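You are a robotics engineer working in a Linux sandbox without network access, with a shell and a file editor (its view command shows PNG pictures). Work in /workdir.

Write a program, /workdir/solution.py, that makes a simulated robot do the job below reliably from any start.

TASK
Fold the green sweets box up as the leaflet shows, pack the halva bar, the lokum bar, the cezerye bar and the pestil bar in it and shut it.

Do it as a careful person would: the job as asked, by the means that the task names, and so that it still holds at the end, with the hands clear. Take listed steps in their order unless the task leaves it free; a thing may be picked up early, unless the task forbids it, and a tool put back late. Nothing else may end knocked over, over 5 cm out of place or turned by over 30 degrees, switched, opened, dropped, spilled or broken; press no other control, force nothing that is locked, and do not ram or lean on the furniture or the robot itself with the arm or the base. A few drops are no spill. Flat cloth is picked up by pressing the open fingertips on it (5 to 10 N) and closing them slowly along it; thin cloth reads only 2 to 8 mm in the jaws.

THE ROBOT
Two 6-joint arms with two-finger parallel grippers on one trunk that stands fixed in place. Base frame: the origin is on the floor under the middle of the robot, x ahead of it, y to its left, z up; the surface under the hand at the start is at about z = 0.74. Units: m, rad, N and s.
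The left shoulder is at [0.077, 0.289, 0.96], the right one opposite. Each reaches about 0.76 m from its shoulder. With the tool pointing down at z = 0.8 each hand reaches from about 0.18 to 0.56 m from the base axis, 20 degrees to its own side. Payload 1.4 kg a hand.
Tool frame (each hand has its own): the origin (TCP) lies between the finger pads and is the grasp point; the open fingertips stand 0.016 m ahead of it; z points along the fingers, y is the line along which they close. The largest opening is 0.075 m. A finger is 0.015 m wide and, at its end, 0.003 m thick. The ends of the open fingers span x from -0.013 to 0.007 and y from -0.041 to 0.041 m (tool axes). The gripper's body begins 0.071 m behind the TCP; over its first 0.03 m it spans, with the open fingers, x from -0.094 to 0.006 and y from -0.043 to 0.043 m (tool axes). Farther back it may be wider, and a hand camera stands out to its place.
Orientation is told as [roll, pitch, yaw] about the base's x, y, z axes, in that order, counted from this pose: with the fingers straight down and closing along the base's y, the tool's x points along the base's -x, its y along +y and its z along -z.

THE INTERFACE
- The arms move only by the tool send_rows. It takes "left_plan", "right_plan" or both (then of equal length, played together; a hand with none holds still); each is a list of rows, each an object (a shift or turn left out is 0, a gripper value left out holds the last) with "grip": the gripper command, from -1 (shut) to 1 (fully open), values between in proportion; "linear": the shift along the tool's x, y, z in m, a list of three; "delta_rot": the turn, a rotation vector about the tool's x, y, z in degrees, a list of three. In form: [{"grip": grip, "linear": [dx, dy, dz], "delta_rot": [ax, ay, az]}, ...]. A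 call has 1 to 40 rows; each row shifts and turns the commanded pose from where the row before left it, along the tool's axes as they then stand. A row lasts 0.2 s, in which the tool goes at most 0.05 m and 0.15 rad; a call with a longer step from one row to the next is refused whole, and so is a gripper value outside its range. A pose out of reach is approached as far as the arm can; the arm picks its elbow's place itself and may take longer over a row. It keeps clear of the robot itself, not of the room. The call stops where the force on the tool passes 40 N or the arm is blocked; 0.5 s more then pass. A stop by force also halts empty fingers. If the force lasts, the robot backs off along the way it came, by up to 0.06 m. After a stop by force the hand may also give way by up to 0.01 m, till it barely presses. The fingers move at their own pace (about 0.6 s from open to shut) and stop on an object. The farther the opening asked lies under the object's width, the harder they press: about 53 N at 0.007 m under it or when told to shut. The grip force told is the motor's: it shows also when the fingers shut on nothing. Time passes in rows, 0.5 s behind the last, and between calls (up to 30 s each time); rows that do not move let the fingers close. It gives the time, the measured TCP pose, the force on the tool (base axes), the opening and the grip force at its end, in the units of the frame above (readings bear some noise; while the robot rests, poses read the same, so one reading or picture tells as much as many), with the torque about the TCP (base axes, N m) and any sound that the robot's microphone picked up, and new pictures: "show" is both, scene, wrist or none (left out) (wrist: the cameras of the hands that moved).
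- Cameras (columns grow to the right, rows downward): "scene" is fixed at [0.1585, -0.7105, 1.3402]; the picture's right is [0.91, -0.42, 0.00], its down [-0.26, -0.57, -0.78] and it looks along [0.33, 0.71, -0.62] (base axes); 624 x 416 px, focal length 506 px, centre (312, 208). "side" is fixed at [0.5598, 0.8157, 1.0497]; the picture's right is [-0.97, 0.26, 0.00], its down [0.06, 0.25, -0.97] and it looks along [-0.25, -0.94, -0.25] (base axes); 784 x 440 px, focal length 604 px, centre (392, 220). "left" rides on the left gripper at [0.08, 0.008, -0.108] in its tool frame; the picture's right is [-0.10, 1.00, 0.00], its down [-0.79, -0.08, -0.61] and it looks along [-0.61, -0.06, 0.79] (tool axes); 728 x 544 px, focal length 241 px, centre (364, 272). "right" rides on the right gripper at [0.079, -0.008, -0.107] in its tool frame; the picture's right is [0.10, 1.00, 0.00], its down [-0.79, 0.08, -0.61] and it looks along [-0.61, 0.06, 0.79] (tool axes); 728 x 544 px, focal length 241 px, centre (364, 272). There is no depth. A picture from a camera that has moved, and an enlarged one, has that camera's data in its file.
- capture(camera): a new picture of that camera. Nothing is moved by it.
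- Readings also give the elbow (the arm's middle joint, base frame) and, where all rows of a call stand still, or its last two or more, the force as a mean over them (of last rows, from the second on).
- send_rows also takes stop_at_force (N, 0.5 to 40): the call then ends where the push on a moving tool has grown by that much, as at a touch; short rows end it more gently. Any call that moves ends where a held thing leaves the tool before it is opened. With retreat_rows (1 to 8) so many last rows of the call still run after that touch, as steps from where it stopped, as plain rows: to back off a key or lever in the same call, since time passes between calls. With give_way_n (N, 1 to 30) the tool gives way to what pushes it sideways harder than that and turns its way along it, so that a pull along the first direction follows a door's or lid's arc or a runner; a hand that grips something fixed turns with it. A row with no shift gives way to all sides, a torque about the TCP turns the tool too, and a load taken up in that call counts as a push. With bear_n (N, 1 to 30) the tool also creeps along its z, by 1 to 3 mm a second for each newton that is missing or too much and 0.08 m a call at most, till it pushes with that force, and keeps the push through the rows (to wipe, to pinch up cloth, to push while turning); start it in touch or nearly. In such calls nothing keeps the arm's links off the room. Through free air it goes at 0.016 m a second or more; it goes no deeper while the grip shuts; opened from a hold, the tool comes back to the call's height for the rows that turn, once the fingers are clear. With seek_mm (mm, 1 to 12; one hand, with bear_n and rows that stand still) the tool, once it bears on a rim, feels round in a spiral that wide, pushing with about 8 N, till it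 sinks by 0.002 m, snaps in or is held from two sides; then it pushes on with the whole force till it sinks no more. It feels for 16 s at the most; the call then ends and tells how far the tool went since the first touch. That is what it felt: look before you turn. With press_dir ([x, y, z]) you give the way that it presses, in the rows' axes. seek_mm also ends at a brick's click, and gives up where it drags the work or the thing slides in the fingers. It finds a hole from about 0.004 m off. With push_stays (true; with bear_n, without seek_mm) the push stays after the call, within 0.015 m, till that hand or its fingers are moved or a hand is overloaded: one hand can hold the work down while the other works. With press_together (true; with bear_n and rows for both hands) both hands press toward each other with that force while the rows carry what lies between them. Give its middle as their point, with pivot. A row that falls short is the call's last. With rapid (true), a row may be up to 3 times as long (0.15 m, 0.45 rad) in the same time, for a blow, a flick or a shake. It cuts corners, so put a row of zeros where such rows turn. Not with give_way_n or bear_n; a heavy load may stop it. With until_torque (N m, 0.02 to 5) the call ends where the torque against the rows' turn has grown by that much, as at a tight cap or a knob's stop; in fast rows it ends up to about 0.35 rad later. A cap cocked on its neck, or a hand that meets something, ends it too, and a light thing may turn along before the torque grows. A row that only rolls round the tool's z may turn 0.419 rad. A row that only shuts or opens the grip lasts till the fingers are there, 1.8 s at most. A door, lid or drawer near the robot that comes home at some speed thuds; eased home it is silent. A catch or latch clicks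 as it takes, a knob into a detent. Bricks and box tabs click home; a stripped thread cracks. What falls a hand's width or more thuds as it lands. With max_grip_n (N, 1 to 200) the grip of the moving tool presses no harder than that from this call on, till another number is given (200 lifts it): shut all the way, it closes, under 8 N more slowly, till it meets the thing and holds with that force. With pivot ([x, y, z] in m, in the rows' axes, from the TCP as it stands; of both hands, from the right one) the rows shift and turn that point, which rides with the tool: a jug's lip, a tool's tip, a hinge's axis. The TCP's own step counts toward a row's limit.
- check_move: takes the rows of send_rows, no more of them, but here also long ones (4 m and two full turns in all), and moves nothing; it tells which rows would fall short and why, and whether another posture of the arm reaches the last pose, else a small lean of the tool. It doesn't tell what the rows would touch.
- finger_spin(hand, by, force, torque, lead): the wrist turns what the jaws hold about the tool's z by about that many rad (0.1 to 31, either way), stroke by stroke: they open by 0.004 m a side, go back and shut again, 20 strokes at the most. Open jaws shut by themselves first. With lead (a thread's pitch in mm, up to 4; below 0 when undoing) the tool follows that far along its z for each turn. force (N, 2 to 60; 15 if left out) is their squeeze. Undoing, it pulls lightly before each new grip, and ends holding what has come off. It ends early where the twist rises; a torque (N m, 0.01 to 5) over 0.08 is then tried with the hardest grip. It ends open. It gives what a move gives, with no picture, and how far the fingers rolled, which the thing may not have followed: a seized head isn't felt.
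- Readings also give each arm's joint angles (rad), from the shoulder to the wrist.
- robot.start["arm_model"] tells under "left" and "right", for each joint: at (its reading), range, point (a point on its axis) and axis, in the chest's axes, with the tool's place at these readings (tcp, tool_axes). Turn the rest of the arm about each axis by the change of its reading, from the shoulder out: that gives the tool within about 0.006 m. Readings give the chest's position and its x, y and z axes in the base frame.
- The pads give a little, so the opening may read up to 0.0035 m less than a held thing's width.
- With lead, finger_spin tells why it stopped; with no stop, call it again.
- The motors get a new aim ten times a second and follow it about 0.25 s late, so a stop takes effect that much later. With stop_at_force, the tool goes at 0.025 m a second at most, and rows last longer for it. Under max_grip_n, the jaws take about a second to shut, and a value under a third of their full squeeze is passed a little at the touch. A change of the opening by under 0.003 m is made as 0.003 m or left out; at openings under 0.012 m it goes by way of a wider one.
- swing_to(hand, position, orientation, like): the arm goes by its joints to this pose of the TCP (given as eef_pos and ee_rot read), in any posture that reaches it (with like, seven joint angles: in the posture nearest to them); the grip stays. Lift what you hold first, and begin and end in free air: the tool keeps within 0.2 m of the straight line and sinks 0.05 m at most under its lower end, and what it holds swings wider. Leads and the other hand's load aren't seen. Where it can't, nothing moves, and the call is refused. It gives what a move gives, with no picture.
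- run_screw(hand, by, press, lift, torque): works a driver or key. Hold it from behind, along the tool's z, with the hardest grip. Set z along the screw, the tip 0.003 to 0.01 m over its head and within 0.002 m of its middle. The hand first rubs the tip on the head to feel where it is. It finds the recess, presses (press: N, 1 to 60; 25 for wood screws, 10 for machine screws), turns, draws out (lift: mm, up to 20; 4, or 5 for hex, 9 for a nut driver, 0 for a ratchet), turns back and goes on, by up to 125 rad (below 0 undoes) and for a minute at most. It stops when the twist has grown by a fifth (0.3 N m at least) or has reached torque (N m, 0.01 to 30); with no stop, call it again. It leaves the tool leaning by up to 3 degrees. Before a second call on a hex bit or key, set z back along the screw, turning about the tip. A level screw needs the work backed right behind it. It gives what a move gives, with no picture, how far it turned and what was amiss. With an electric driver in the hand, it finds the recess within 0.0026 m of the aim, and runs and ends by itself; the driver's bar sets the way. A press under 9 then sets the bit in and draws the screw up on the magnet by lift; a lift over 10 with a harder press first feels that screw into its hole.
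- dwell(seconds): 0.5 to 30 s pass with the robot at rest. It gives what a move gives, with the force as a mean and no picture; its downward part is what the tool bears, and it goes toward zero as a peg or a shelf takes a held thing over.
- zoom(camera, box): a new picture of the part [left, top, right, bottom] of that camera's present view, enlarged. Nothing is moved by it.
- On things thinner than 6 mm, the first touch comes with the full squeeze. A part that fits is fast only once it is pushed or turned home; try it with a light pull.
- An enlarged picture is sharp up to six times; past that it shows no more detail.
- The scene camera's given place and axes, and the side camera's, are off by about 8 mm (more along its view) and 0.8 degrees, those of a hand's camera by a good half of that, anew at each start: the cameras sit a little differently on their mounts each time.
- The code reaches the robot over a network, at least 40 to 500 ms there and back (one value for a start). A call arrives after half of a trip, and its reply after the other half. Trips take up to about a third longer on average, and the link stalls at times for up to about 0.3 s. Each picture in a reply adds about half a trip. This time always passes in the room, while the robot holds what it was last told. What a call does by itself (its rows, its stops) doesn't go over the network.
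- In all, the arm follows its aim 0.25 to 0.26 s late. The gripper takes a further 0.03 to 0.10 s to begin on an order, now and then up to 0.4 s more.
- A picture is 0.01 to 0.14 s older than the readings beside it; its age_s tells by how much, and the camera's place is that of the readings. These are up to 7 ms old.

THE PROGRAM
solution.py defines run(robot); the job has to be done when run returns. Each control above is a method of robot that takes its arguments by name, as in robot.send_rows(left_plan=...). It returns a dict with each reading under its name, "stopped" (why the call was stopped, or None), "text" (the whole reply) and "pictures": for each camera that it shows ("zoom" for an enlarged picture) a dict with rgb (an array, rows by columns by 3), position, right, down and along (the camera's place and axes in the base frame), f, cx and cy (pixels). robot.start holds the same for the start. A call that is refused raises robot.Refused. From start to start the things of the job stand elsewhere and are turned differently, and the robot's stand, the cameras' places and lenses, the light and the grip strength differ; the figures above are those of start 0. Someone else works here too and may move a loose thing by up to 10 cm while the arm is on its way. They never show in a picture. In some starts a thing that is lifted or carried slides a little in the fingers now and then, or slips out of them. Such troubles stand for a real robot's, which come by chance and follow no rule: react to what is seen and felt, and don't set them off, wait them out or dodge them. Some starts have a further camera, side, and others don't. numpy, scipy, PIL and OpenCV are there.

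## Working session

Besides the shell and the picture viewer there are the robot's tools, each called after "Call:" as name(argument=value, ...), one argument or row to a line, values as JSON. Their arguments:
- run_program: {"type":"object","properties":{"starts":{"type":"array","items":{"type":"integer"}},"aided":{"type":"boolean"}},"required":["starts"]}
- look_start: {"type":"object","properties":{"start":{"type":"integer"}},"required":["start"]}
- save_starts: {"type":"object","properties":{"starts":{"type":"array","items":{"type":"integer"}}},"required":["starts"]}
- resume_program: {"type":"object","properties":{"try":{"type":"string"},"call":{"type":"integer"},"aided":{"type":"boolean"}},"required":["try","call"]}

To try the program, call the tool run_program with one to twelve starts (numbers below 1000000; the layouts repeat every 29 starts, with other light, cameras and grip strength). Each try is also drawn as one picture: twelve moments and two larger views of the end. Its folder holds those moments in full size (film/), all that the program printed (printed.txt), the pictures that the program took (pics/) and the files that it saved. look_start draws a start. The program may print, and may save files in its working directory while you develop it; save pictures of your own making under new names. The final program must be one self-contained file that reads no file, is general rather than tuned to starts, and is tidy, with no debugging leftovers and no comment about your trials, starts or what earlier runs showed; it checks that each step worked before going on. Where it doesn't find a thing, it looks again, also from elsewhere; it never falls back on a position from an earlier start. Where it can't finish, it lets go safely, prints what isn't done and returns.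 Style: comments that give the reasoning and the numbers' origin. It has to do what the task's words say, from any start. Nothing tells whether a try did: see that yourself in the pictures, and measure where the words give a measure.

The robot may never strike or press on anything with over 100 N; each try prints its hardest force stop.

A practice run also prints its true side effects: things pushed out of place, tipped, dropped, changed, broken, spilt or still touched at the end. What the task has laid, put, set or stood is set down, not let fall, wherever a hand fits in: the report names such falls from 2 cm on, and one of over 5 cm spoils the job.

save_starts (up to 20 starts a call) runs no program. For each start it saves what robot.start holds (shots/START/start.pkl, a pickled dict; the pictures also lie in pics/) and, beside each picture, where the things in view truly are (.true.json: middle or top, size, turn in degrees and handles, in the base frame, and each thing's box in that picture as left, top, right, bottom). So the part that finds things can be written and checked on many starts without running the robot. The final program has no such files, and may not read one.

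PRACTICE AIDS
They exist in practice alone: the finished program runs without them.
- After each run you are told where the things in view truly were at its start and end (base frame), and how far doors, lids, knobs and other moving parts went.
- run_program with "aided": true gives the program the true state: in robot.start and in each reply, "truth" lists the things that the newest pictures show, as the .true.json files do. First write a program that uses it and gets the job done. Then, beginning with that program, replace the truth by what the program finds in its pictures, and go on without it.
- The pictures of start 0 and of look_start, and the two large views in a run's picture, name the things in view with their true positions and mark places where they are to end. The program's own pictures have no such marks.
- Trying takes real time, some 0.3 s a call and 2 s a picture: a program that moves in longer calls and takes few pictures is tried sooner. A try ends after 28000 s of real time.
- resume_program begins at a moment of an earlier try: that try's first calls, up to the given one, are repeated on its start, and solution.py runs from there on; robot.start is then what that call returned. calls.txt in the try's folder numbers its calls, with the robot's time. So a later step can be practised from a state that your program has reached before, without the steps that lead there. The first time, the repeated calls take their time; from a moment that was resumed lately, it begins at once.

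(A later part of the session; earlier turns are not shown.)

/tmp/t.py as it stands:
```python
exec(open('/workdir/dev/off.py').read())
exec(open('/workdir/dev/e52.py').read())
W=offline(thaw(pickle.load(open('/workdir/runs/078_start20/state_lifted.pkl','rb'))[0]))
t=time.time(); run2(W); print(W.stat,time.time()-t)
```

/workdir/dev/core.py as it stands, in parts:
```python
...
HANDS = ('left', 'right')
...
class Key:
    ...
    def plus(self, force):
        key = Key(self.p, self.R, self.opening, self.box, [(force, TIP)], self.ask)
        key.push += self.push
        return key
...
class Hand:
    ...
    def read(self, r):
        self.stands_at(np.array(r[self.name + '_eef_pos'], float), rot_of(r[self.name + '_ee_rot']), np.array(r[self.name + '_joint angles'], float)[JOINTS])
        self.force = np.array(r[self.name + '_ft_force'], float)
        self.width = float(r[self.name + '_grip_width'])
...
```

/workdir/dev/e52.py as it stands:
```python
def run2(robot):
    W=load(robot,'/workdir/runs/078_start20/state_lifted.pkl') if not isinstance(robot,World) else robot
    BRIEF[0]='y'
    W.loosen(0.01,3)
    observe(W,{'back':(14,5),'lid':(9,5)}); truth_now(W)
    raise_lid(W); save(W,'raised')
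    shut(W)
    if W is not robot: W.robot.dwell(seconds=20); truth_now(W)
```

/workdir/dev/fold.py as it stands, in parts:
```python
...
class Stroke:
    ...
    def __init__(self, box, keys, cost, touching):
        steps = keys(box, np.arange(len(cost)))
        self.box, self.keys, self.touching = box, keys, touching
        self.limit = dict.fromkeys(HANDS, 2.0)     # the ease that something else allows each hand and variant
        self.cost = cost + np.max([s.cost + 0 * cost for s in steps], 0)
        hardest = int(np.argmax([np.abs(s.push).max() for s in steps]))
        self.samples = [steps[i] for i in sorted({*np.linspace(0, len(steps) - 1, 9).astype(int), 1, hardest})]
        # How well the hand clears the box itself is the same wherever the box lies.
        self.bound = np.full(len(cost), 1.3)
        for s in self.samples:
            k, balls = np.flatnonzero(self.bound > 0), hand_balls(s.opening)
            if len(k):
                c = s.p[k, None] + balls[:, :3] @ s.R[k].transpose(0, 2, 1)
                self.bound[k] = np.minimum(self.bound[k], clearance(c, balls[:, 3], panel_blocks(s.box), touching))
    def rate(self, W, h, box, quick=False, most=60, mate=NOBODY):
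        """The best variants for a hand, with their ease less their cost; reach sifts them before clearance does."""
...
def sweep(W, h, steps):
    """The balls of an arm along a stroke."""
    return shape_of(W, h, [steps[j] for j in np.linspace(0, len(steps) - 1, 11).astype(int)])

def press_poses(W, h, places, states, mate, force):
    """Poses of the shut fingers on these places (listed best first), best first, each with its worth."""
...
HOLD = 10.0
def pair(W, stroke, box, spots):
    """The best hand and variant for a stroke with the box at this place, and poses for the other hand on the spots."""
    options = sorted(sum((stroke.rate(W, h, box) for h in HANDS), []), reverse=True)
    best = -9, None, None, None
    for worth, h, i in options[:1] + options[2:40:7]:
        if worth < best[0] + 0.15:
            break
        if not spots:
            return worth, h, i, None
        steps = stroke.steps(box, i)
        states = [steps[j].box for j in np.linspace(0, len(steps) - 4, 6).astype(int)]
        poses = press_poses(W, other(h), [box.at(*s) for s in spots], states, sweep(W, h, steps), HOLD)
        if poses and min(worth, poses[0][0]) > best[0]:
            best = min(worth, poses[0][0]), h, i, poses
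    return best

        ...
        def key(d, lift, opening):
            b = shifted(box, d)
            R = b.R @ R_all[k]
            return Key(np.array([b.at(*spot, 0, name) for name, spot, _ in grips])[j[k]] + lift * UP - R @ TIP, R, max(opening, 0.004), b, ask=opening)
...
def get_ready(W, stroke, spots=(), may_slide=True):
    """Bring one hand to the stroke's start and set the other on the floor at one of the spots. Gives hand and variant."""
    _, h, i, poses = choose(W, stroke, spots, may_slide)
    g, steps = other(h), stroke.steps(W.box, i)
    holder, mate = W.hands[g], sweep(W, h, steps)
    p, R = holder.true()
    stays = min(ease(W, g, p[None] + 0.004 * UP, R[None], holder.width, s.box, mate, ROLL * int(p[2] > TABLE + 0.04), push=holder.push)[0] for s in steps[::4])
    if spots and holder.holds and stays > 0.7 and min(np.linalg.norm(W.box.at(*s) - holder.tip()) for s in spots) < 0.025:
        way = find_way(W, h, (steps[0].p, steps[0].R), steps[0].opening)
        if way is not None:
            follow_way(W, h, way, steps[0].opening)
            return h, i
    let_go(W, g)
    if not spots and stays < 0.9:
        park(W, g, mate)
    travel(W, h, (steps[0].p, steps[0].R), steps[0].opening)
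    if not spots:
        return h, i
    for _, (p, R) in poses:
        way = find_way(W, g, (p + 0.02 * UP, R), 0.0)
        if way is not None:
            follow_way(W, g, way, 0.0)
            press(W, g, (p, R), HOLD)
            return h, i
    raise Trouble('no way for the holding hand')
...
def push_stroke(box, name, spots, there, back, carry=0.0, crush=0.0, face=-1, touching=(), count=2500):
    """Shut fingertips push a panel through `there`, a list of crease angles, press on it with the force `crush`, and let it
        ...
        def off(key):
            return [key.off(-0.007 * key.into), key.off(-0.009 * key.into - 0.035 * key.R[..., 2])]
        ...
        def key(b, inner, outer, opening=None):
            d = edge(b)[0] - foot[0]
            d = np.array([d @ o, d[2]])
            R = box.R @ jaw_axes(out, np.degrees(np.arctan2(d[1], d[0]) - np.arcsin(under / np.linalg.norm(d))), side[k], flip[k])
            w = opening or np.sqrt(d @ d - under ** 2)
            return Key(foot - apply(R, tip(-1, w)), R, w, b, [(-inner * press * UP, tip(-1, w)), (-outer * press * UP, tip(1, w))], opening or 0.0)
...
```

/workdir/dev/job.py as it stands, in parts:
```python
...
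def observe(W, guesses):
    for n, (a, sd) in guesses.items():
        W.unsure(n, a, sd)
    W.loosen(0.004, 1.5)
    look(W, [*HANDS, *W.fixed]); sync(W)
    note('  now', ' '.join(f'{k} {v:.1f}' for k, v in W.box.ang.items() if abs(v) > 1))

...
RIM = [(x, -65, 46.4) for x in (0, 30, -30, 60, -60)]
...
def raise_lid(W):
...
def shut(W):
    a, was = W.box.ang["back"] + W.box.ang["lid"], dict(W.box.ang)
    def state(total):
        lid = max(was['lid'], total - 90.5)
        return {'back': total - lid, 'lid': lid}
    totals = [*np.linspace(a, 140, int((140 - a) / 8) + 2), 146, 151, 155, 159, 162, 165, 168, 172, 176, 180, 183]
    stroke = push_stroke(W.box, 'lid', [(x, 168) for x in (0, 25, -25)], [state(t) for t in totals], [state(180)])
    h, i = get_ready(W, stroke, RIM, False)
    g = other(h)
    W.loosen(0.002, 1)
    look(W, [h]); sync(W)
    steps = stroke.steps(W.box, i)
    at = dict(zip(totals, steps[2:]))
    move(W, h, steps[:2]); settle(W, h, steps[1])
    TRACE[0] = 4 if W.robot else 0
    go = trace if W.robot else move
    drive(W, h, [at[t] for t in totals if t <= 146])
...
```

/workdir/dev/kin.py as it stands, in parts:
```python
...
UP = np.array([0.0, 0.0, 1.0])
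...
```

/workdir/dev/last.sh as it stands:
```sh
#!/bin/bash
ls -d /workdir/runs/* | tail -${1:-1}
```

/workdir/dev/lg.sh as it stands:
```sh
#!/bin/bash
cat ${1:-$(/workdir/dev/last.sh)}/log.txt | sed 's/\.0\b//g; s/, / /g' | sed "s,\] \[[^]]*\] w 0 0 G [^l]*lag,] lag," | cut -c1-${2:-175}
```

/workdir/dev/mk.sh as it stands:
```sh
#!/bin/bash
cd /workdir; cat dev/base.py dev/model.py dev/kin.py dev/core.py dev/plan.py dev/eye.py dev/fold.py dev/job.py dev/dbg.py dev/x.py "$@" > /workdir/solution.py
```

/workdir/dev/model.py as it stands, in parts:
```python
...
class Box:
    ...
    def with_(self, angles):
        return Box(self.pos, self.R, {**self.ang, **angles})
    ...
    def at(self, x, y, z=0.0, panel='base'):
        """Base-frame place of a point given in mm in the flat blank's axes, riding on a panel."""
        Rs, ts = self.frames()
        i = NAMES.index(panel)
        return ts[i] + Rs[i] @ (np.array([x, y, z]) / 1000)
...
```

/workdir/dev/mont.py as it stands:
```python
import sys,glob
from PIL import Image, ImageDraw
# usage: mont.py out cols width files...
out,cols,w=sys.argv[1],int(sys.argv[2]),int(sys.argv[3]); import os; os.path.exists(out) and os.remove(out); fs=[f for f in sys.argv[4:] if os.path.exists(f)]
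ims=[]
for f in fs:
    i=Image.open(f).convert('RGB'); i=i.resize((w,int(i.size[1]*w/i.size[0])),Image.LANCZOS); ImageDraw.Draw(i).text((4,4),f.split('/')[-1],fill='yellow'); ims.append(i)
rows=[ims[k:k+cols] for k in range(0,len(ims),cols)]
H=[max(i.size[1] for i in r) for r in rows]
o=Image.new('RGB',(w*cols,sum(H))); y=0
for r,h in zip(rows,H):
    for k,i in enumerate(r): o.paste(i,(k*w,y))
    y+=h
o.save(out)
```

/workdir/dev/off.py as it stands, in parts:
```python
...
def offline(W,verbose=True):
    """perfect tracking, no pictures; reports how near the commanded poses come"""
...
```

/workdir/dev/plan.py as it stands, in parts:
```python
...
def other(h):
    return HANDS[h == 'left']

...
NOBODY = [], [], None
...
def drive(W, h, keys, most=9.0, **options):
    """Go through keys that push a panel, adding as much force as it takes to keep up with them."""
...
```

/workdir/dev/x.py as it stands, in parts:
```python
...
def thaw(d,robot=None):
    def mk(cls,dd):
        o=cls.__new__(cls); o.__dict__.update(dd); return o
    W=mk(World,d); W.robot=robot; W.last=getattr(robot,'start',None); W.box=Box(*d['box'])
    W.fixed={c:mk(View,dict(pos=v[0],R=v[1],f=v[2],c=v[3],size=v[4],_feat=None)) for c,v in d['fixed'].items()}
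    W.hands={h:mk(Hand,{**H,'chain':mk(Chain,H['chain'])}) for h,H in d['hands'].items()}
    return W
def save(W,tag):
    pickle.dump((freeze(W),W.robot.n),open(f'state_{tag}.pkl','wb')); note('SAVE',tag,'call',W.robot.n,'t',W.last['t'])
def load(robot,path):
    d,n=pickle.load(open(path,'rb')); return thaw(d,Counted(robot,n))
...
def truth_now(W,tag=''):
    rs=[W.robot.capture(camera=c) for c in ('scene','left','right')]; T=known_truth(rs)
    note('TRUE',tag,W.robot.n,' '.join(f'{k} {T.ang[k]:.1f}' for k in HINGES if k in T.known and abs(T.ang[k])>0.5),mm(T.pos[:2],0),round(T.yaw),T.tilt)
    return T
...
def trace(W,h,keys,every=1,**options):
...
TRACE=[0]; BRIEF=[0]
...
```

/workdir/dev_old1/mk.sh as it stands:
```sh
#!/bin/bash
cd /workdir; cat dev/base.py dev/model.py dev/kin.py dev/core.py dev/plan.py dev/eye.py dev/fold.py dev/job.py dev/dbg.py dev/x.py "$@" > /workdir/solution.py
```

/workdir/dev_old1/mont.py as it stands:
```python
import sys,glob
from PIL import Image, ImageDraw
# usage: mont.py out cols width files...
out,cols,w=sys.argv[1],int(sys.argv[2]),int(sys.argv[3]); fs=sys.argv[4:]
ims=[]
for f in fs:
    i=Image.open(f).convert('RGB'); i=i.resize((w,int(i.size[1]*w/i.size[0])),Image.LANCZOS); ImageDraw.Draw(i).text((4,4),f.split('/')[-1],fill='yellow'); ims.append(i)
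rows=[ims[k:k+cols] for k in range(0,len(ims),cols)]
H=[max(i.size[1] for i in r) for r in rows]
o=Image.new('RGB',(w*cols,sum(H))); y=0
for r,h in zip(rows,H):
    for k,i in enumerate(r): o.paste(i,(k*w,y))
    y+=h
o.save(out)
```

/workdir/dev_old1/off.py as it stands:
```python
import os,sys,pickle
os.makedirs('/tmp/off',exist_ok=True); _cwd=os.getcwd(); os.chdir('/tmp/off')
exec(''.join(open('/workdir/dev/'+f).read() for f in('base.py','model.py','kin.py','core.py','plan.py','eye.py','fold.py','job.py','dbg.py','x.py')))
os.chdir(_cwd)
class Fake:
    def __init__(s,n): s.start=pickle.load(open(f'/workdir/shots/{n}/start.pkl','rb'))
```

```bash
cd /workdir && cat > /tmp/t2.py <<'EOF'
exec(open('/workdir/dev/off.py').read())
W=offline(thaw(pickle.load(open('/workdir/runs/078_start20/state_lifted.pkl','rb'))[0]))
observe(W,{'back':(14,5),'lid':(9,5)})
raise_lid(W)
print(W.box.ang, W.box.pos, W.box.yaw)
a, was = W.box.ang["back"] + W.box.ang["lid"], dict(W.box.ang)
def state(total):
    lid = max(was['lid'], total - 90.5)
    return {'back': total - lid, 'lid': lid}
for totals in ([*np.linspace(a, 140, int((140 - a) / 8) + 2), 146, 151, 155, 159, 162, 165, 168, 172, 176, 180, 183], np.linspace(a,183,16)):
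    stroke = push_stroke(W.box, 'lid', [(x, 168) for x in (0, 25, -25)], [state(t) for t in totals], [state(180)])
    o=sorted(sum((stroke.rate(W, h, W.box) for h in HANDS), []), reverse=True)
    print(len(o), o[:3], stroke.bound.max())
    print(pair(W,stroke,W.box,RIM)[:3])
    if o:
        steps=stroke.steps(W.box,o[0][2]); h=o[0][1]
        for j in np.linspace(0, len(steps) - 4, 6).astype(int):
            ps=press_poses(W,other(h),[W.box.at(*s) for s in RIM],[steps[j].box],sweep(W,h,steps),HOLD)
            ps2=press_poses(W,other(h),[W.box.at(*s) for s in RIM],[steps[j].box],NOBODY,HOLD)
            print(j,steps[j].box.ang['back']+steps[j].box.ang['lid'],[round(p[0],2) for p in ps],[round(p[0],2) for p in ps2])
EOF
python3 /tmp/t2.py 2>&1 | tail -40
```

```text
  now front 90.1 top 82.3 inner 96.7 back 14.0 lid 9.0 flap 76.1 side+ 89.6 fear+ 90.7 bear+ 81.0 wing+ 93.9 side- 88.8 fear- 88.8 bear- 75.2 wing- 90.5
READY left 1439 -0.71
  now front 90.1 top 82.3 inner 96.7 back 48.0 lid 20.0 flap 76.1 side+ 89.6 fear+ 90.7 bear+ 81.0 wing+ 93.9 side- 88.8 fear- 88.8 bear- 75.2 wing- 90.5
{'front': np.float64(90.12589482854), 'top': 82.3, 'inner': 96.7, 'back': 48, 'lid': 20, 'flap': np.float64(76.08073914043177), 'side+': np.float64(89.64142867266192), 'fear+': np.float64(90.71639982849337), 'bear+': np.float64(80.98522533445467), 'wing+': np.float64(93.88093112036222), 'side-': np.float64(88.76824367076505), 'fear-': np.float64(88.79260943136379), 'bear-': np.float64(75.19107315610259), 'wing-': np.float64(90.52952783144727)} [ 0.36323572 -0.0775588   0.74429552] -8.105210731522691
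60 [(np.float64(0.9380764976100573), 'left', np.int64(2358)), (np.float64(0.9178373097257344), 'left', np.int64(1335)), (np.float64(0.9074276846079348), 'left', np.int64(1604))] 1.2671048578901427
(-9, None, None)
0 68.0 [np.float64(1.19), np.float64(1.19), np.float64(1.19), np.float64(1.18)] [np.float64(1.19), np.float64(1.19), np.float64(1.19), np.float64(1.19)]
4 82.4 [np.float64(1.19), np.float64(1.19), np.float64(1.19), np.float64(1.18)] [np.float64(1.19), np.float64(1.19), np.float64(1.19), np.float64(1.19)]
9 118.4 [np.float64(1.13), np.float64(1.13), np.float64(1.11), np.float64(1.11)] [np.float64(1.13), np.float64(1.13), np.float64(1.11), np.float64(1.11)]
13 146.0 [np.float64(1.01), np.float64(1.0), np.float64(1.0), np.float64(0.99)] [np.float64(1.01), np.float64(1.0), np.float64(1.0), np.float64(0.99)]
18 165.0 [] []
23 183.0 [np.float64(1.18), np.float64(1.17), np.float64(1.16), np.float64(1.15)] [np.float64(1.18), np.float64(1.18), np.float64(1.18), np.float64(1.18)]
60 [(np.float64(0.922443662929775), 'left', np.int64(2134)), (np.float64(0.8939522758776206), 'left', np.int64(844)), (np.float64(0.8730804250726887), 'left', np.int64(1082))] 1.2289211559613413
(np.float64(0.922443662929775), 'left', np.int64(2134))
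0 68.0 [np.float64(1.16), np.float64(1.16), np.float64(1.14), np.float64(1.13)] [np.float64(1.19), np.float64(1.19), np.float64(1.19), np.float64(1.19)]
3 75.66666666666667 [np.float64(1.16), np.float64(1.16), np.float64(1.14), np.float64(1.13)] [np.float64(1.19), np.float64(1.19), np.float64(1.19), np.float64(1.19)]
6 98.66666666666667 [np.float64(1.14), np.float64(1.13), np.float64(1.12), np.float64(1.11)] [np.float64(1.19), np.float64(1.19), np.float64(1.18), np.float64(1.18)]
10 129.33333333333334 [np.float64(1.07), np.float64(1.06), np.float64(1.05), np.float64(1.05)] [np.float64(1.07), np.float64(1.07), np.float64(1.07), np.float64(1.07)]
13 152.33333333333334 [np.float64(0.97), np.float64(0.95), np.float64(0.93), np.float64(0.92)] [np.float64(0.97), np.float64(0.95), np.float64(0.93), np.float64(0.92)]
17 183.0 [np.float64(1.14), np.float64(1.14), np.float64(1.13), np.float64(1.13)] [np.float64(1.18), np.float64(1.18), np.float64(1.18), np.float64(1.18)]
```

```bash
cd /workdir && python3 - <<'EOF'
s=open('dev/fold.py').read()
s=s.replace("""        self.limit = dict.fromkeys(HANDS, 2.0)     # the ease that something else allows each hand and variant
""","""        self.limit = dict.fromkeys(HANDS, 2.0)     # the ease that something else allows each hand and variant
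        self.held = len(steps)                     # for how many steps the other hand holds the box
""")
s=s.replace("""        steps = stroke.steps(box, i)
        states =""","""        steps = stroke.steps(box, i)[:stroke.held]
        states =""")
s=s.replace("""    g, steps = other(h), stroke.steps(W.box, i)
    holder""","""    g, steps = other(h), stroke.steps(W.box, i)[:stroke.held]
    holder""")
open('dev/fold.py','w').write(s)
s=open('dev/job.py').read()
s=s.replace("""    h, i = get_ready(W, stroke, RIM, False)
    g = other(h)""","""    stroke.held = totals.index(146) + 4
    h, i = get_ready(W, stroke, RIM, False)
    g = other(h)""")
open('dev/job.py','w').write(s)
EOF
python3 /tmp/t.py 2>&1 | tail -20; dev/mk.sh dev/e52.py
```

```text
  now front 90.1 top 82.3 inner 96.7 back 14.0 lid 9.0 flap 76.1 side+ 89.6 fear+ 90.7 bear+ 81.0 wing+ 93.9 side- 88.8 fear- 88.8 bear- 75.2 wing- 90.5
READY left 1439 -0.71
  now front 90.1 top 82.3 inner 96.7 back 48.0 lid 20.0 flap 76.1 side+ 89.6 fear+ 90.7 bear+ 81.0 wing+ 93.9 side- 88.8 fear- 88.8 bear- 75.2 wing- 90.5
READY left 2358 0.94
TUCK [1.15712886] [0] [30] [-90] [285]
  now front 90.1 top 82.3 inner 96.7 back 90.0 lid 56.0 flap 76.1 side+ 89.6 fear+ 90.7 bear+ 81.0 wing+ 93.9 side- 88.8 fear- 88.8 bear- 75.2 wing- 90.5
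MISS -0.2
{'calls': 85, 'rows': 351, 'looks': 15, 'arm': np.float64(0.028139767716226508), 'trunk': np.float64(0.060454974950052115)} 12.20605731010437
```

Call:
resume_program(
  try="078_start20",
  call=1131,
  aided=true,
)

```text
start 20: the program ran to its end; ended at 1436 s after 182 calls; force stops 0; side effects: gb box lid is still touched; picture: runs/081_start20/film.png
truly, at the start (base frame, m): green sweets box middle [0.354, -0.071, 0.741], turned 0.0 degrees; halva bar middle [0.273, 0.258, 0.749], turned -1.0 degrees; green sweets box inside top [0.354, -0.069, 0.743], turned 0.0 degrees; lokum bar middle [0.446, 0.293, 0.749], turned 77.0 degrees; cezerye bar middle [0.25, -0.302, 0.749], turned -4.0 degrees; pestil bar middle [0.401, -0.289, 0.749], turned -174.0 degrees; green sweets box inner wall middle [0.354, -0.212, 0.741], turned to 0.0 degrees (shut 90.0, open 0.0); green sweets box wall top middle [0.354, -0.186, 0.741], turned to -0.0 degrees (shut 90.0, open 0.0); green sweets box front wall middle [0.354, -0.16, 0.741], turned to -0.0 degrees (shut 90.0, open 0.0); green sweets box left front ear middle [0.235, -0.163, 0.741], turned to -0.0 degrees (shut 90.0, open 0.0); green sweets box left lid wing middle [0.245, 0.105, 0.741], turned to 0.0 degrees (shut 90.0, open 0.0); green sweets box left back ear middle [0.235, 0.018, 0.741], turned to 0.0 degrees (shut 90.0, open 0.0); green sweets box lid middle [0.354, 0.102, 0.741], turned to -0.0 degrees (shut 90.0, open 0.0); green sweets box back wall middle [0.354, 0.018, 0.741], turned to -0.0 degrees (shut 90.0, open 0.0); green sweets box right front ear middle [0.473, -0.163, 0.741], turned to -0.0 degrees (shut 90.0, open 0.0); green sweets box left side middle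 [0.235, -0.071, 0.741], turned to 0.0 degrees (shut 90.0, open 0.0)
truly, at the end (base frame, m): green sweets box middle [0.346, -0.14, 0.741], turned -7.0 degrees; halva bar middle [0.273, 0.258, 0.749], turned -1.0 degrees; green sweets box inside top [0.346, -0.138, 0.743], turned -7.0 degrees; lokum bar middle [0.446, 0.293, 0.749], turned 77.0 degrees; cezerye bar middle [0.25, -0.302, 0.749], turned -4.0 degrees; pestil bar middle [0.401, -0.289, 0.749], turned -174.0 degrees; green sweets box lid middle [0.355, -0.067, 0.837], turned to 53.4 degrees (shut 90.0, open 0.0); green sweets box lid flap middle [0.351, -0.1, 0.906], turned to 37.0 degrees (shut 90.0, open 0.0); green sweets box wall top middle [0.338, -0.203, 0.787], turned to 82.2 degrees (shut 90.0, open 0.0); green sweets box inner wall middle [0.339, -0.199, 0.765], turned to 96.8 degrees (shut 90.0, open 0.0); green sweets box front wall middle [0.338, -0.207, 0.764], turned to 89.4 degrees (shut 90.0, open 0.0); green sweets box right lid wing middle [0.443, -0.095, 0.834], turned to 93.7 degrees (shut 90.0, open 0.0); green sweets box left lid wing middle [0.261, -0.072, 0.834], turned to 89.8 degrees (shut 90.0, open 0.0); green sweets box back wall middle [0.356, -0.061, 0.76], turned to 54.5 degrees (shut 90.0, open 0.0); green sweets box right back ear middle [0.425, -0.085, 0.764], turned to 86.4 degrees (shut 90.0, open 0.0); green sweets box left back ear middle [0.283, -0.067, 0.764], turned to 86.4 degrees (shut 90.0, open 0.0)
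truly, parts that move: green sweets box inner wall turns from 90 (shut) to 0 (open) degrees: 0 at the start, 0 to 96.8 on the way, 96.8 at the end; green sweets box wall top turns from 90 (shut) to 0 (open) degrees: -0 at the start, -0 to 85.4 on the way, 82.2 at the end; green sweets box front wall turns from 90 (shut) to 0 (open) degrees: -0 at the start, -0 to 90.1 on the way, 89.4 at the end; green sweets box left front ear turns from 90 (shut) to 0 (open) degrees: -0 at the start, -0 to 89.7 on the way, 89.7 at the end; green sweets box left lid wing turns from 90 (shut) to 0 (open) degrees: 0 at the start, 0 to 159.3 on the way, 89.8 at the end; green sweets box left back ear turns from 90 (shut) to 0 (open) degrees: 0 at the start, 0 to 90.3 on the way, 86.4 at the end; green sweets box lid turns from 90 (shut) to 0 (open) degrees: -0 at the start, -0 to 87.2 on the way, 53.4 at the end; green sweets box back wall turns from 90 (shut) to 0 (open) degrees: -0 at the start, -0.3 to 90.6 on the way, 54.5 at the end
```

```bash
cd /workdir && dev/lg.sh | tail -90
```

```text
look 1132 left right scene side (743 1097) off [3 0 3] 1 back 12/14 lid 12/9
  now front 90.1 top 82.2 inner 96.5 back 14.4 lid 9.2 flap 76.1 side+ 89.6 fear+ 90.8 bear+ 81 wing+ 93.8 side- 88.8 fear- 88.8 bear- 75.2 wing- 90.4
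TRUE  1138 front 89.4 top 82.3 inner 96.7 back 14.4 lid 9.2 flap 78 side+ 88.7 fear+ 89.7 bear+ 81.1 wing- 89.8 [360 -78] -9 0
READY left 1439 -0.7
RESYNC left [7 24.6 3]
look 1144 right (135 163) off [4 0 3] 1 bear- 75/81
look 1147 left (171 212) off [2 2 3] 1 
look 1178 left right scene side (396 653) off [5 -2 3] 0 
  now front 90.1 top 82.3 inner 96.8 back 44.6 lid 21.3 flap 76.1 side+ 89.6 fear+ 90.8 bear+ 80.9 wing+ 93.9 side- 88.8 fear- 88.7 bear- 75.3 wing- 90.2
TRUE  1184 front 89.4 top 82.2 inner 96.8 lid 19.7 flap 78 side+ 88.8 fear+ 89.7 side- 88.8 fear- 89.7 wing- 89.8 [360 -77] -8 0
SAVE raised call 1184 t 1322.9
READY left 2358 0.93
look 1186 left (53 104) off [6 -0 3] 0 
 s 3 [90 96] w0 lag [-4 0 1] P [1 0 0] back 67 bear+ 88 bear- 88 [-6 -1] 0
 s 7 [42 97] w0 lag [-2 0 -1] P [0 0 -1] back 89 lid 31 bear+ 90 bear- 90 [-6 -1] 0
 s 11 [22 80] w0 lag [1 -1 -2] P [1 -0 -2] back 91 lid 54 bear+ 90 bear- 90 [-6 -1] 0
TUCK [1.15677987] [0] [30] [-90] [285]
look 1219 left right scene side (634 885) off [3 -2 3] 0 bear+ 81/90 bear- 75/90
  now front 90.1 top 82.3 inner 96.8 back 90.5 lid 53.9 flap 76.1 side+ 89.6 fear+ 90.8 bear+ 90 wing+ 94 side- 88.8 fear- 88.7 bear- 90 wing- 90.3
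MISS 1.4
 s 12 [15 82] w0 lag [3 4 -6] P [0 0 0] lid 51 [-8 -10] 0
 s 13 [18 80] w0 lag [-0 0 -4] P [1 1 -1] lid 51 [-8 -10] 0
 s 14 [18 78] w0 lag [0 -1 -5] P [1 1 -2]  [-8 -10] 0
 s 15 [16 78] w0 lag [2 1 -6] P [1 1 -3]  [-8 -10] 0
 s 16 [17 76] w0 lag [-0 -1 -3] P [1 1 -4]  [-8 -10] 0
 s 17 [-72 80] w0 lag [-1 7 5] P [0 0 0] flap 92 [-8 -10] 0
 s 18 [16 77] w0 lag [2 1 -5] P [-0 -1 -2] flap 106 [-8 -10] 0
 s 19 [15 77] w0 lag [2 1 -5] P [-0 -1 -2] flap 111 [-8 -10] 0
 s 20 [16 77] w0 lag [2 1 -5] P [-0 -1 -3] flap 112 [-8 -10] 0
 s 21 [16 74] w0 lag [2 -1 -5] P [-0 -1 -3] back 87 lid 62 flap 108 [-8 -10] 0
 s 22 [15 71] w0 lag [2 -1 -5] P [-0 -1 -3] back 86 lid 66 flap 104 [-8 -10] 0
 s 23 [13 68] w0 lag [2 -1 -5] P [-0 -1 -3] back 87 lid 69 flap 100 [-8 -10] 0
 s 24 [12 66] w0 lag [2 -0 -5] P [-0 -1 -3] back 87 lid 71 flap 98 [-8 -10] 0
SAVE tucked call 1255 t 1384.5
 s 25 [-74 52] w0 lag [0 3 1] P [0 0 0] lid 73 flap 97 [-8 -10] 0
 s 26 [-89 58] w0 lag [-1 1 1] P [0 0 0] lid 73 flap 97 [-8 -11] 0
 s 27 [-117 84] w0 lag [-0 -1 -3] P [0 0 0] lid 73 flap 97 [-8 -11] 0
 s 28 [8 64] w0 lag [0 2 -7] P [0 0 0] lid 72 flap 94 [-9 -12] 0
 s 29 [8 63] w0 lag [0 3 -6] P [0 0 -1] lid 72 flap 78 [-9 -12] 0
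 s 30 [9 61] w0 lag [-0 2 -4] P [0 1 -2] lid 74 flap 78 [-9 -12] 0
 s 31 [9 60] w0 lag [0 1 -7] P [0 1 -3] lid 74 [-9 -12] 0
 s 32 [9 60] w0 lag [-0 1 -6] P [0 2 -5] lid 74 [-9 -12] 0
 s 33 [9 59] w0 lag [-0 1 -6] P [0 2 -6] lid 74 [-9 -12] 0
 s 34 [9 59] w0 lag [-0 1 -6] P [0 2 -7] lid 75 [-9 -12] 0
 s 35 [9 59] w0 lag [-0 1 -6] P [0 2 -8] lid 75 [-9 -12] 0
 s 36 [8 50] w0 lag [1 3 -1] P [-0 2 -9] lid 85 flap 43 [-9 -12] 0
 s 37 [9 49] w0 lag [-1 0 -3] P [0 3 -9] lid 85 flap 40 [-9 -12] 0
SAVE down call 1283 t 1401.7
 s 38 [8 50] w0 lag [1 2 -4] P [0 0 -8] lid 85 flap 40 [-9 -12] 0
 s 39 [7 48] w0 lag [1 3 -2] P [0 0 -14] lid 85 flap 36 [-9 -12] 0
 s 40 [8 46] w0 lag [2 2 1] P [0 0 -20] lid 87 flap 16 [-9 -12] 0
 s 41 [6 47] w0 lag [1 3 -0] P [0 0 -12] lid 87 flap 12 [-9 -12] 0
 s 42 [6 48] w0 lag [1 4 -2] P [0 0 -6] lid 87 flap 12 [-9 -12] 0
 s 43 [5 50] w0 lag [1 5 -4] P [0 0 -1] lid 87 flap 19 [-8 -13] 0
 s 44 [4 62] w0 lag [-3 5 -10] P [0 0 0] back 88 lid 77 flap 37 [-6 -17] 0
 s 45 [6 65] w0 lag [-1 3 -6] P [0 0 0] back 85 lid 77 flap 37 [-6 -17] 0
 s 46 [6 65] w0 lag [-2 3 -1] P [0 0 0] back 85 lid 76 flap 37 [-6 -17] 0
 s 47 [11 78] w0 lag [3 -1 2] P [0 0 0] back 81 lid 63 flap 37 [-9 -24] 0
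 s 48 [10 118] w0 lag [3 -1 1] P [0 0 0] back 55 flap 37 bear+ 86 bear- 86 [-9 -60] 0
TRUE  1309 front 89.4 top 82.2 inner 96.8 back 54.8 lid 53.6 flap 37 bear+ 86.4 wing+ 93.7 bear- 86.4 wing- 89.8 [346 -140] -7 0
TRUE  1313 front 89.4 top 82.2 inner 96.8 back 54.5 lid 53.4 flap 37 bear+ 86.4 wing+ 93.7 bear- 86.4 wing- 89.8 [346 -140] -7 0
```

```bash
cd /workdir/runs/081_start20 && python3 ../../dev/mont.py /tmp/m.png 4 400 s_016.png s_017.png s_020.png s_024.png s_025.png s_026.png s_027.png s_028.png s_029.png s_035.png s_036.png s_047.png
```

```text
(no output)
```

View /tmp/m.png

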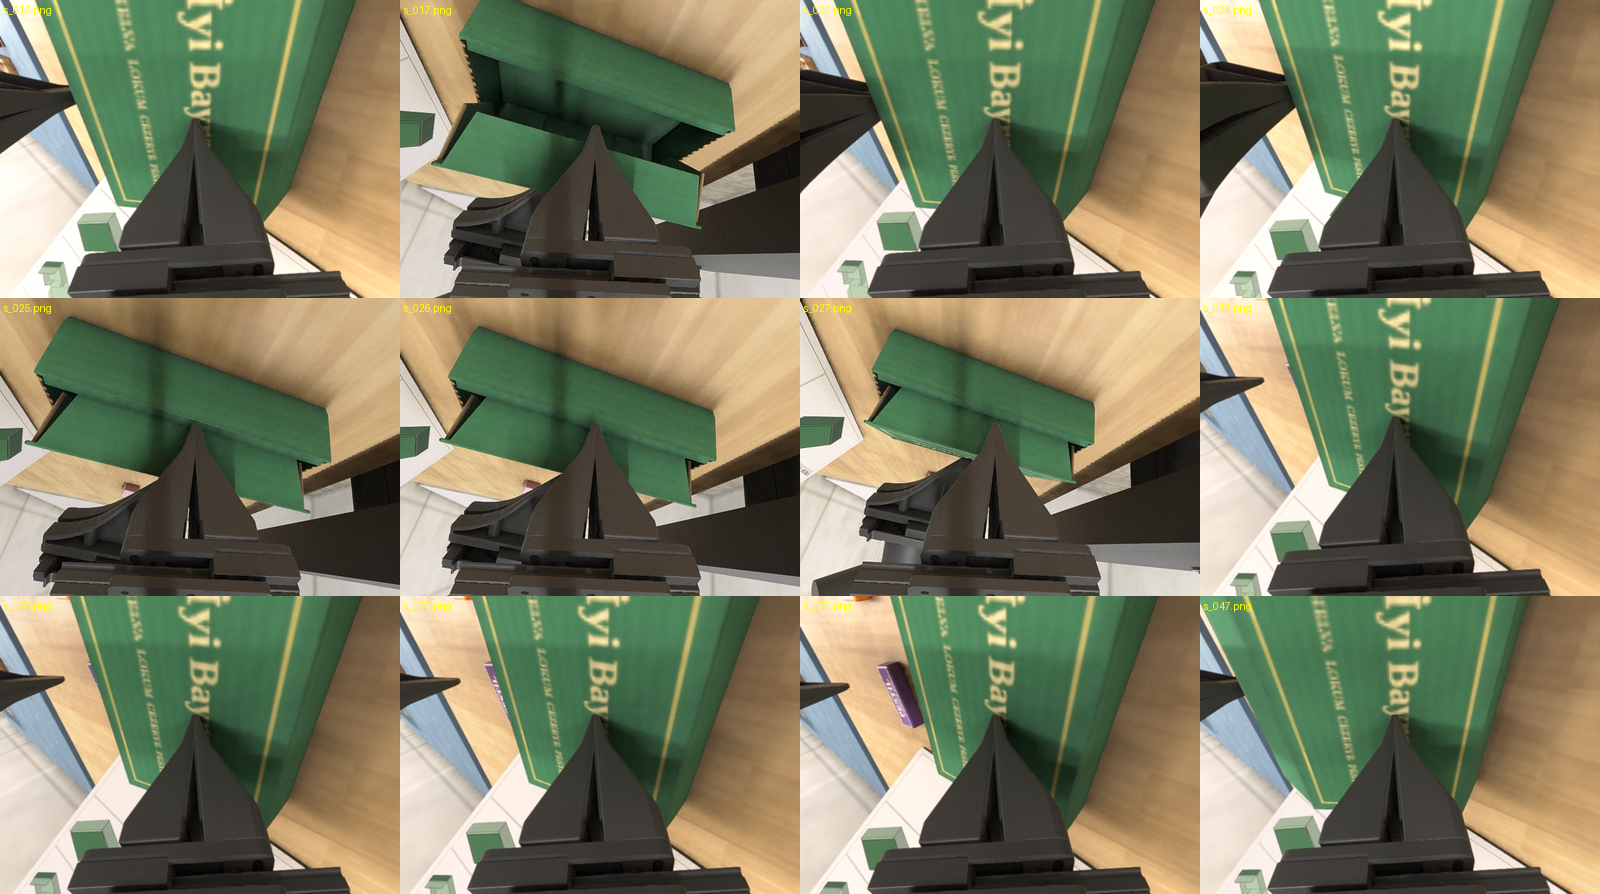

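```bash
cd /workdir && cat > dev/e53.py <<'EOF'
def run2(robot):
    W=load(robot,'/workdir/runs/081_start20/state_tucked.pkl')
    BRIEF[0]='y'; TRACE[0]=1
    h,g='left','right'
    W.box=W.box.with_({'back':90,'lid':73,'flap':97})
    k0=W.hands[h].key(); k0.opening=k0.ask=0.0
    def down(z,f=0,y=0.0):
        k=k0.off(-z*UP-y*W.box.R[:,1]).plus(-f*UP); k.into=-UP; return k
    drive(W,h,[down(0.003,4,0.001),down(0.006,4,0.002)],most=5)
    last=W.hands[g].key(); last.opening=last.ask=0.0
    trace(W,g,[last.off(z * UP - y * W.box.R[:, 1]) for y, z in ((0.008, 0.002), (0.025, 0.008), (0.055, 0.03))])
    drive(W,h,[down(z,5,0.003) for z in (0.009,0.012,0.015,0.018,0.021)],most=10); save(W,'down')
    k1=W.hands[h].key(); k1.opening=k1.ask=0.0
    trace(W,h,[k1.off(0).plus(-f*UP) for f in (12,18,12,6,1)])
    trace(W,h,[k1.off(z*UP) for z in (0.004,0.008,0.015,0.03,0.07)])
    truth_now(W)
    W.robot.dwell(seconds=20); truth_now(W)
EOF
dev/mk.sh dev/e53.py
```

```text
(no output)
```

Call:
resume_program(
  try="081_start20",
  call=1255,
  aided=true,
)

```text
start 20: the program ran to its end; ended at 1435 s after 54 calls; force stops 0; side effects: none; picture: runs/082_start20/film.png
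truly, at the start (base frame, m): green sweets box middle [0.354, -0.071, 0.741], turned 0.0 degrees; halva bar middle [0.273, 0.258, 0.749], turned -1.0 degrees; green sweets box inside top [0.354, -0.069, 0.743], turned 0.0 degrees; lokum bar middle [0.446, 0.293, 0.749], turned 77.0 degrees; cezerye bar middle [0.25, -0.302, 0.749], turned -4.0 degrees; pestil bar middle [0.401, -0.289, 0.749], turned -174.0 degrees; green sweets box inner wall middle [0.354, -0.212, 0.741], turned to 0.0 degrees (shut 90.0, open 0.0); green sweets box wall top middle [0.354, -0.186, 0.741], turned to -0.0 degrees (shut 90.0, open 0.0); green sweets box front wall middle [0.354, -0.16, 0.741], turned to -0.0 degrees (shut 90.0, open 0.0); green sweets box left front ear middle [0.235, -0.163, 0.741], turned to -0.0 degrees (shut 90.0, open 0.0); green sweets box left lid wing middle [0.245, 0.105, 0.741], turned to 0.0 degrees (shut 90.0, open 0.0); green sweets box left back ear middle [0.235, 0.018, 0.741], turned to 0.0 degrees (shut 90.0, open 0.0); green sweets box lid middle [0.354, 0.102, 0.741], turned to -0.0 degrees (shut 90.0, open 0.0); green sweets box back wall middle [0.354, 0.018, 0.741], turned to -0.0 degrees (shut 90.0, open 0.0); green sweets box right front ear middle [0.473, -0.163, 0.741], turned to -0.0 degrees (shut 90.0, open 0.0); green sweets box left side middle [0.235, -0.071, 0.741], turned to 0.0 degrees (shut 90.0, open 0.0)
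truly, at the end (base frame, m): green sweets box middle [0.35, -0.09, 0.741], turned -8.0 degrees; halva bar middle [0.273, 0.258, 0.749], turned -1.0 degrees; green sweets box inside top [0.35, -0.089, 0.743], turned -8.0 degrees; lokum bar middle [0.446, 0.293, 0.749], turned 77.0 degrees; cezerye bar middle [0.25, -0.302, 0.749], turned -4.0 degrees; pestil bar middle [0.401, -0.289, 0.749], turned -174.0 degrees; green sweets box wall top middle [0.341, -0.153, 0.787], turned to 82.2 degrees (shut 90.0, open 0.0); green sweets box lid middle [0.351, -0.083, 0.788], turned to 91.2 degrees (shut 90.0, open 0.0); green sweets box front wall middle [0.341, -0.157, 0.764], turned to 89.4 degrees (shut 90.0, open 0.0); green sweets box lid flap middle [0.343, -0.145, 0.772], turned to 88.0 degrees (shut 90.0, open 0.0); green sweets box inner wall middle [0.342, -0.15, 0.765], turned to 96.8 degrees (shut 90.0, open 0.0); green sweets box back wall middle [0.36, -0.023, 0.764], turned to 87.0 degrees (shut 90.0, open 0.0); green sweets box left front ear middle [0.274, -0.144, 0.764], turned to 89.6 degrees (shut 90.0, open 0.0); green sweets box right back ear middle [0.43, -0.037, 0.764], turned to 89.3 degrees (shut 90.0, open 0.0); green sweets box right lid wing middle [0.441, -0.099, 0.772], turned to 93.8 degrees (shut 90.0, open 0.0); green sweets box left back ear middle [0.289, -0.018, 0.764], turned to 89.3 degrees (shut 90.0, open 0.0)
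truly, parts that move: green sweets box inner wall turns from 90 (shut) to 0 (open) degrees: 0 at the start, 0 to 96.8 on the way, 96.8 at the end; green sweets box wall top turns from 90 (shut) to 0 (open) degrees: -0 at the start, -0 to 82.3 on the way, 82.2 at the end; green sweets box front wall turns from 90 (shut) to 0 (open) degrees: -0 at the start, -0 to 90.1 on the way, 89.4 at the end; green sweets box left front ear turns from 90 (shut) to 0 (open) degrees: -0 at the start, -0 to 89.6 on the way, 89.6 at the end; green sweets box left lid wing turns from 90 (shut) to 0 (open) degrees: 0 at the start, 0 to 89.8 on the way, 89.8 at the end; green sweets box left back ear turns from 90 (shut) to 0 (open) degrees: 0 at the start, 0 to 92 on the way, 89.3 at the end; green sweets box lid turns from 90 (shut) to 0 (open) degrees: -0 at the start, -0 to 92.6 on the way, 91.2 at the end; green sweets box back wall turns from 90 (shut) to 0 (open) degrees: -0 at the start, -0 to 90.6 on the way, 87 at the end
```

```bash
cd /workdir && dev/lg.sh | tail -90
```

```text
 s 0 [12 66] w0 lag [-0 -1 -3] P [0 0 -4] back 87 [-8 -10] 0
 s 1 [12 66] w0 lag [0 -2 -6] P [-0 -0 -5] back 87 [-8 -10] 0
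 s 2 [12 65] w0 lag [0 -2 -5] P [0 -1 -6] back 88 lid 71 [-8 -10] 0
 s 3 [11 62] w0 lag [0 -1 -2] P [0 -1 -7] back 88 lid 77 [-8 -9] 0
 s 4 [-74 52] w0 lag [2 -3 -1] P [0 0 0] lid 90 flap 90 [-10 -7] 0
 s 5 [-94 59] w0 lag [-0 -0 -1] P [0 0 0] lid 90 flap 90 [-10 -7] 0
 s 6 [-127 80] w0 lag [-1 2 -0] P [0 0 0] lid 91 flap 90 [-10 -7] 0
 s 7 [10 49] w0 lag [1 -1 9] P [0 0 -5] lid 91 flap 89 [-10 -7] 0
 s 8 [10 49] w0 lag [0 -1 5] P [0 -0 -5] lid 91 flap 89 [-10 -7] 0
 s 9 [10 48] w0 lag [1 -0 3] P [0 -0 -5] lid 91 flap 89 [-10 -7] 0
 s 10 [9 46] w0 lag [1 0 2] P [0 -0 -5] lid 92 flap 88 [-10 -7] 0
 s 11 [8 46] w0 lag [0 1 -1] P [0 -0 -5] lid 92 flap 88 [-10 -7] 0
SAVE down call 1281 t 1400.8
 s 12 [9 44] w0 lag [1 0 1] P [0 0 -12] lid 92 flap 88 [-10 -7] 0
 s 13 [9 43] w0 lag [1 -1 3] P [0 0 -18] lid 92 flap 88 [-10 -7] 0
 s 14 [8 44] w0 lag [1 0 1] P [0 0 -12] lid 92 flap 88 [-10 -7] 0
 s 15 [8 46] w0 lag [0 1 -0] P [0 0 -6] lid 92 flap 88 [-10 -7] 0
 s 16 [4 48] w0 lag [1 4 -2] P [0 0 -1] lid 93 flap 88 [-11 -9] 0
 s 17 [3 49] w0 lag [2 5 1] P [0 0 0] lid 93 flap 88 [-11 -9] 0
 s 18 [4 53] w0 lag [3 4 0] P [0 0 0] back 87 lid 91 flap 88 [-12 -10] 0
 s 19 [6 62] w0 lag [-1 1 -2] P [0 0 0] back 87 lid 91 flap 88 [-12 -10] 0
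 s 20 [9 75] w0 lag [2 -1 1] P [0 0 0] back 87 lid 91 flap 88 [-12 -10] 0
 s 21 [10 117] w0 lag [2 -1 -1] P [0 0 0] back 87 lid 91 flap 88 [-12 -10] 0
TRUE  1305 front 89.4 top 82.2 inner 96.8 back 87 lid 91.2 flap 88 fear+ 89.6 bear+ 89.3 wing+ 93.8 fear- 89.6 bear- 89.3 [350 -90] -8 0
TRUE  1309 front 89.4 top 82.2 inner 96.8 back 87 lid 91.2 flap 88 bear+ 89.3 wing+ 93.8 fear- 89.6 bear- 89.3 [350 -90] -8 0
```

```bash
cd /workdir && ls runs/082_start20 runs/082_start20/film | head -70
```

```text
runs/082_start20:
calls.txt
film
film.png
log.txt
pics
printed.txt
s_000.png
s_001.png
s_002.png
s_003.png
s_004.png
s_005.png
s_006.png
s_007.png
s_008.png
s_009.png
s_010.png
s_011.png
s_012.png
s_013.png
s_014.png
s_015.png
s_016.png
s_017.png
s_018.png
s_019.png
s_020.png
s_021.png
solution.py
state_down.pkl

runs/082_start20/film:
00_1257s.png
01_1257s.png
02_1323s.png
03_1323s.png
04_1393s.png
05_1393s.png
06_1414s.png
07_1414s.png
08_1434s.png
09_1434s.png
10_1435s.png
11_1435s.png
```

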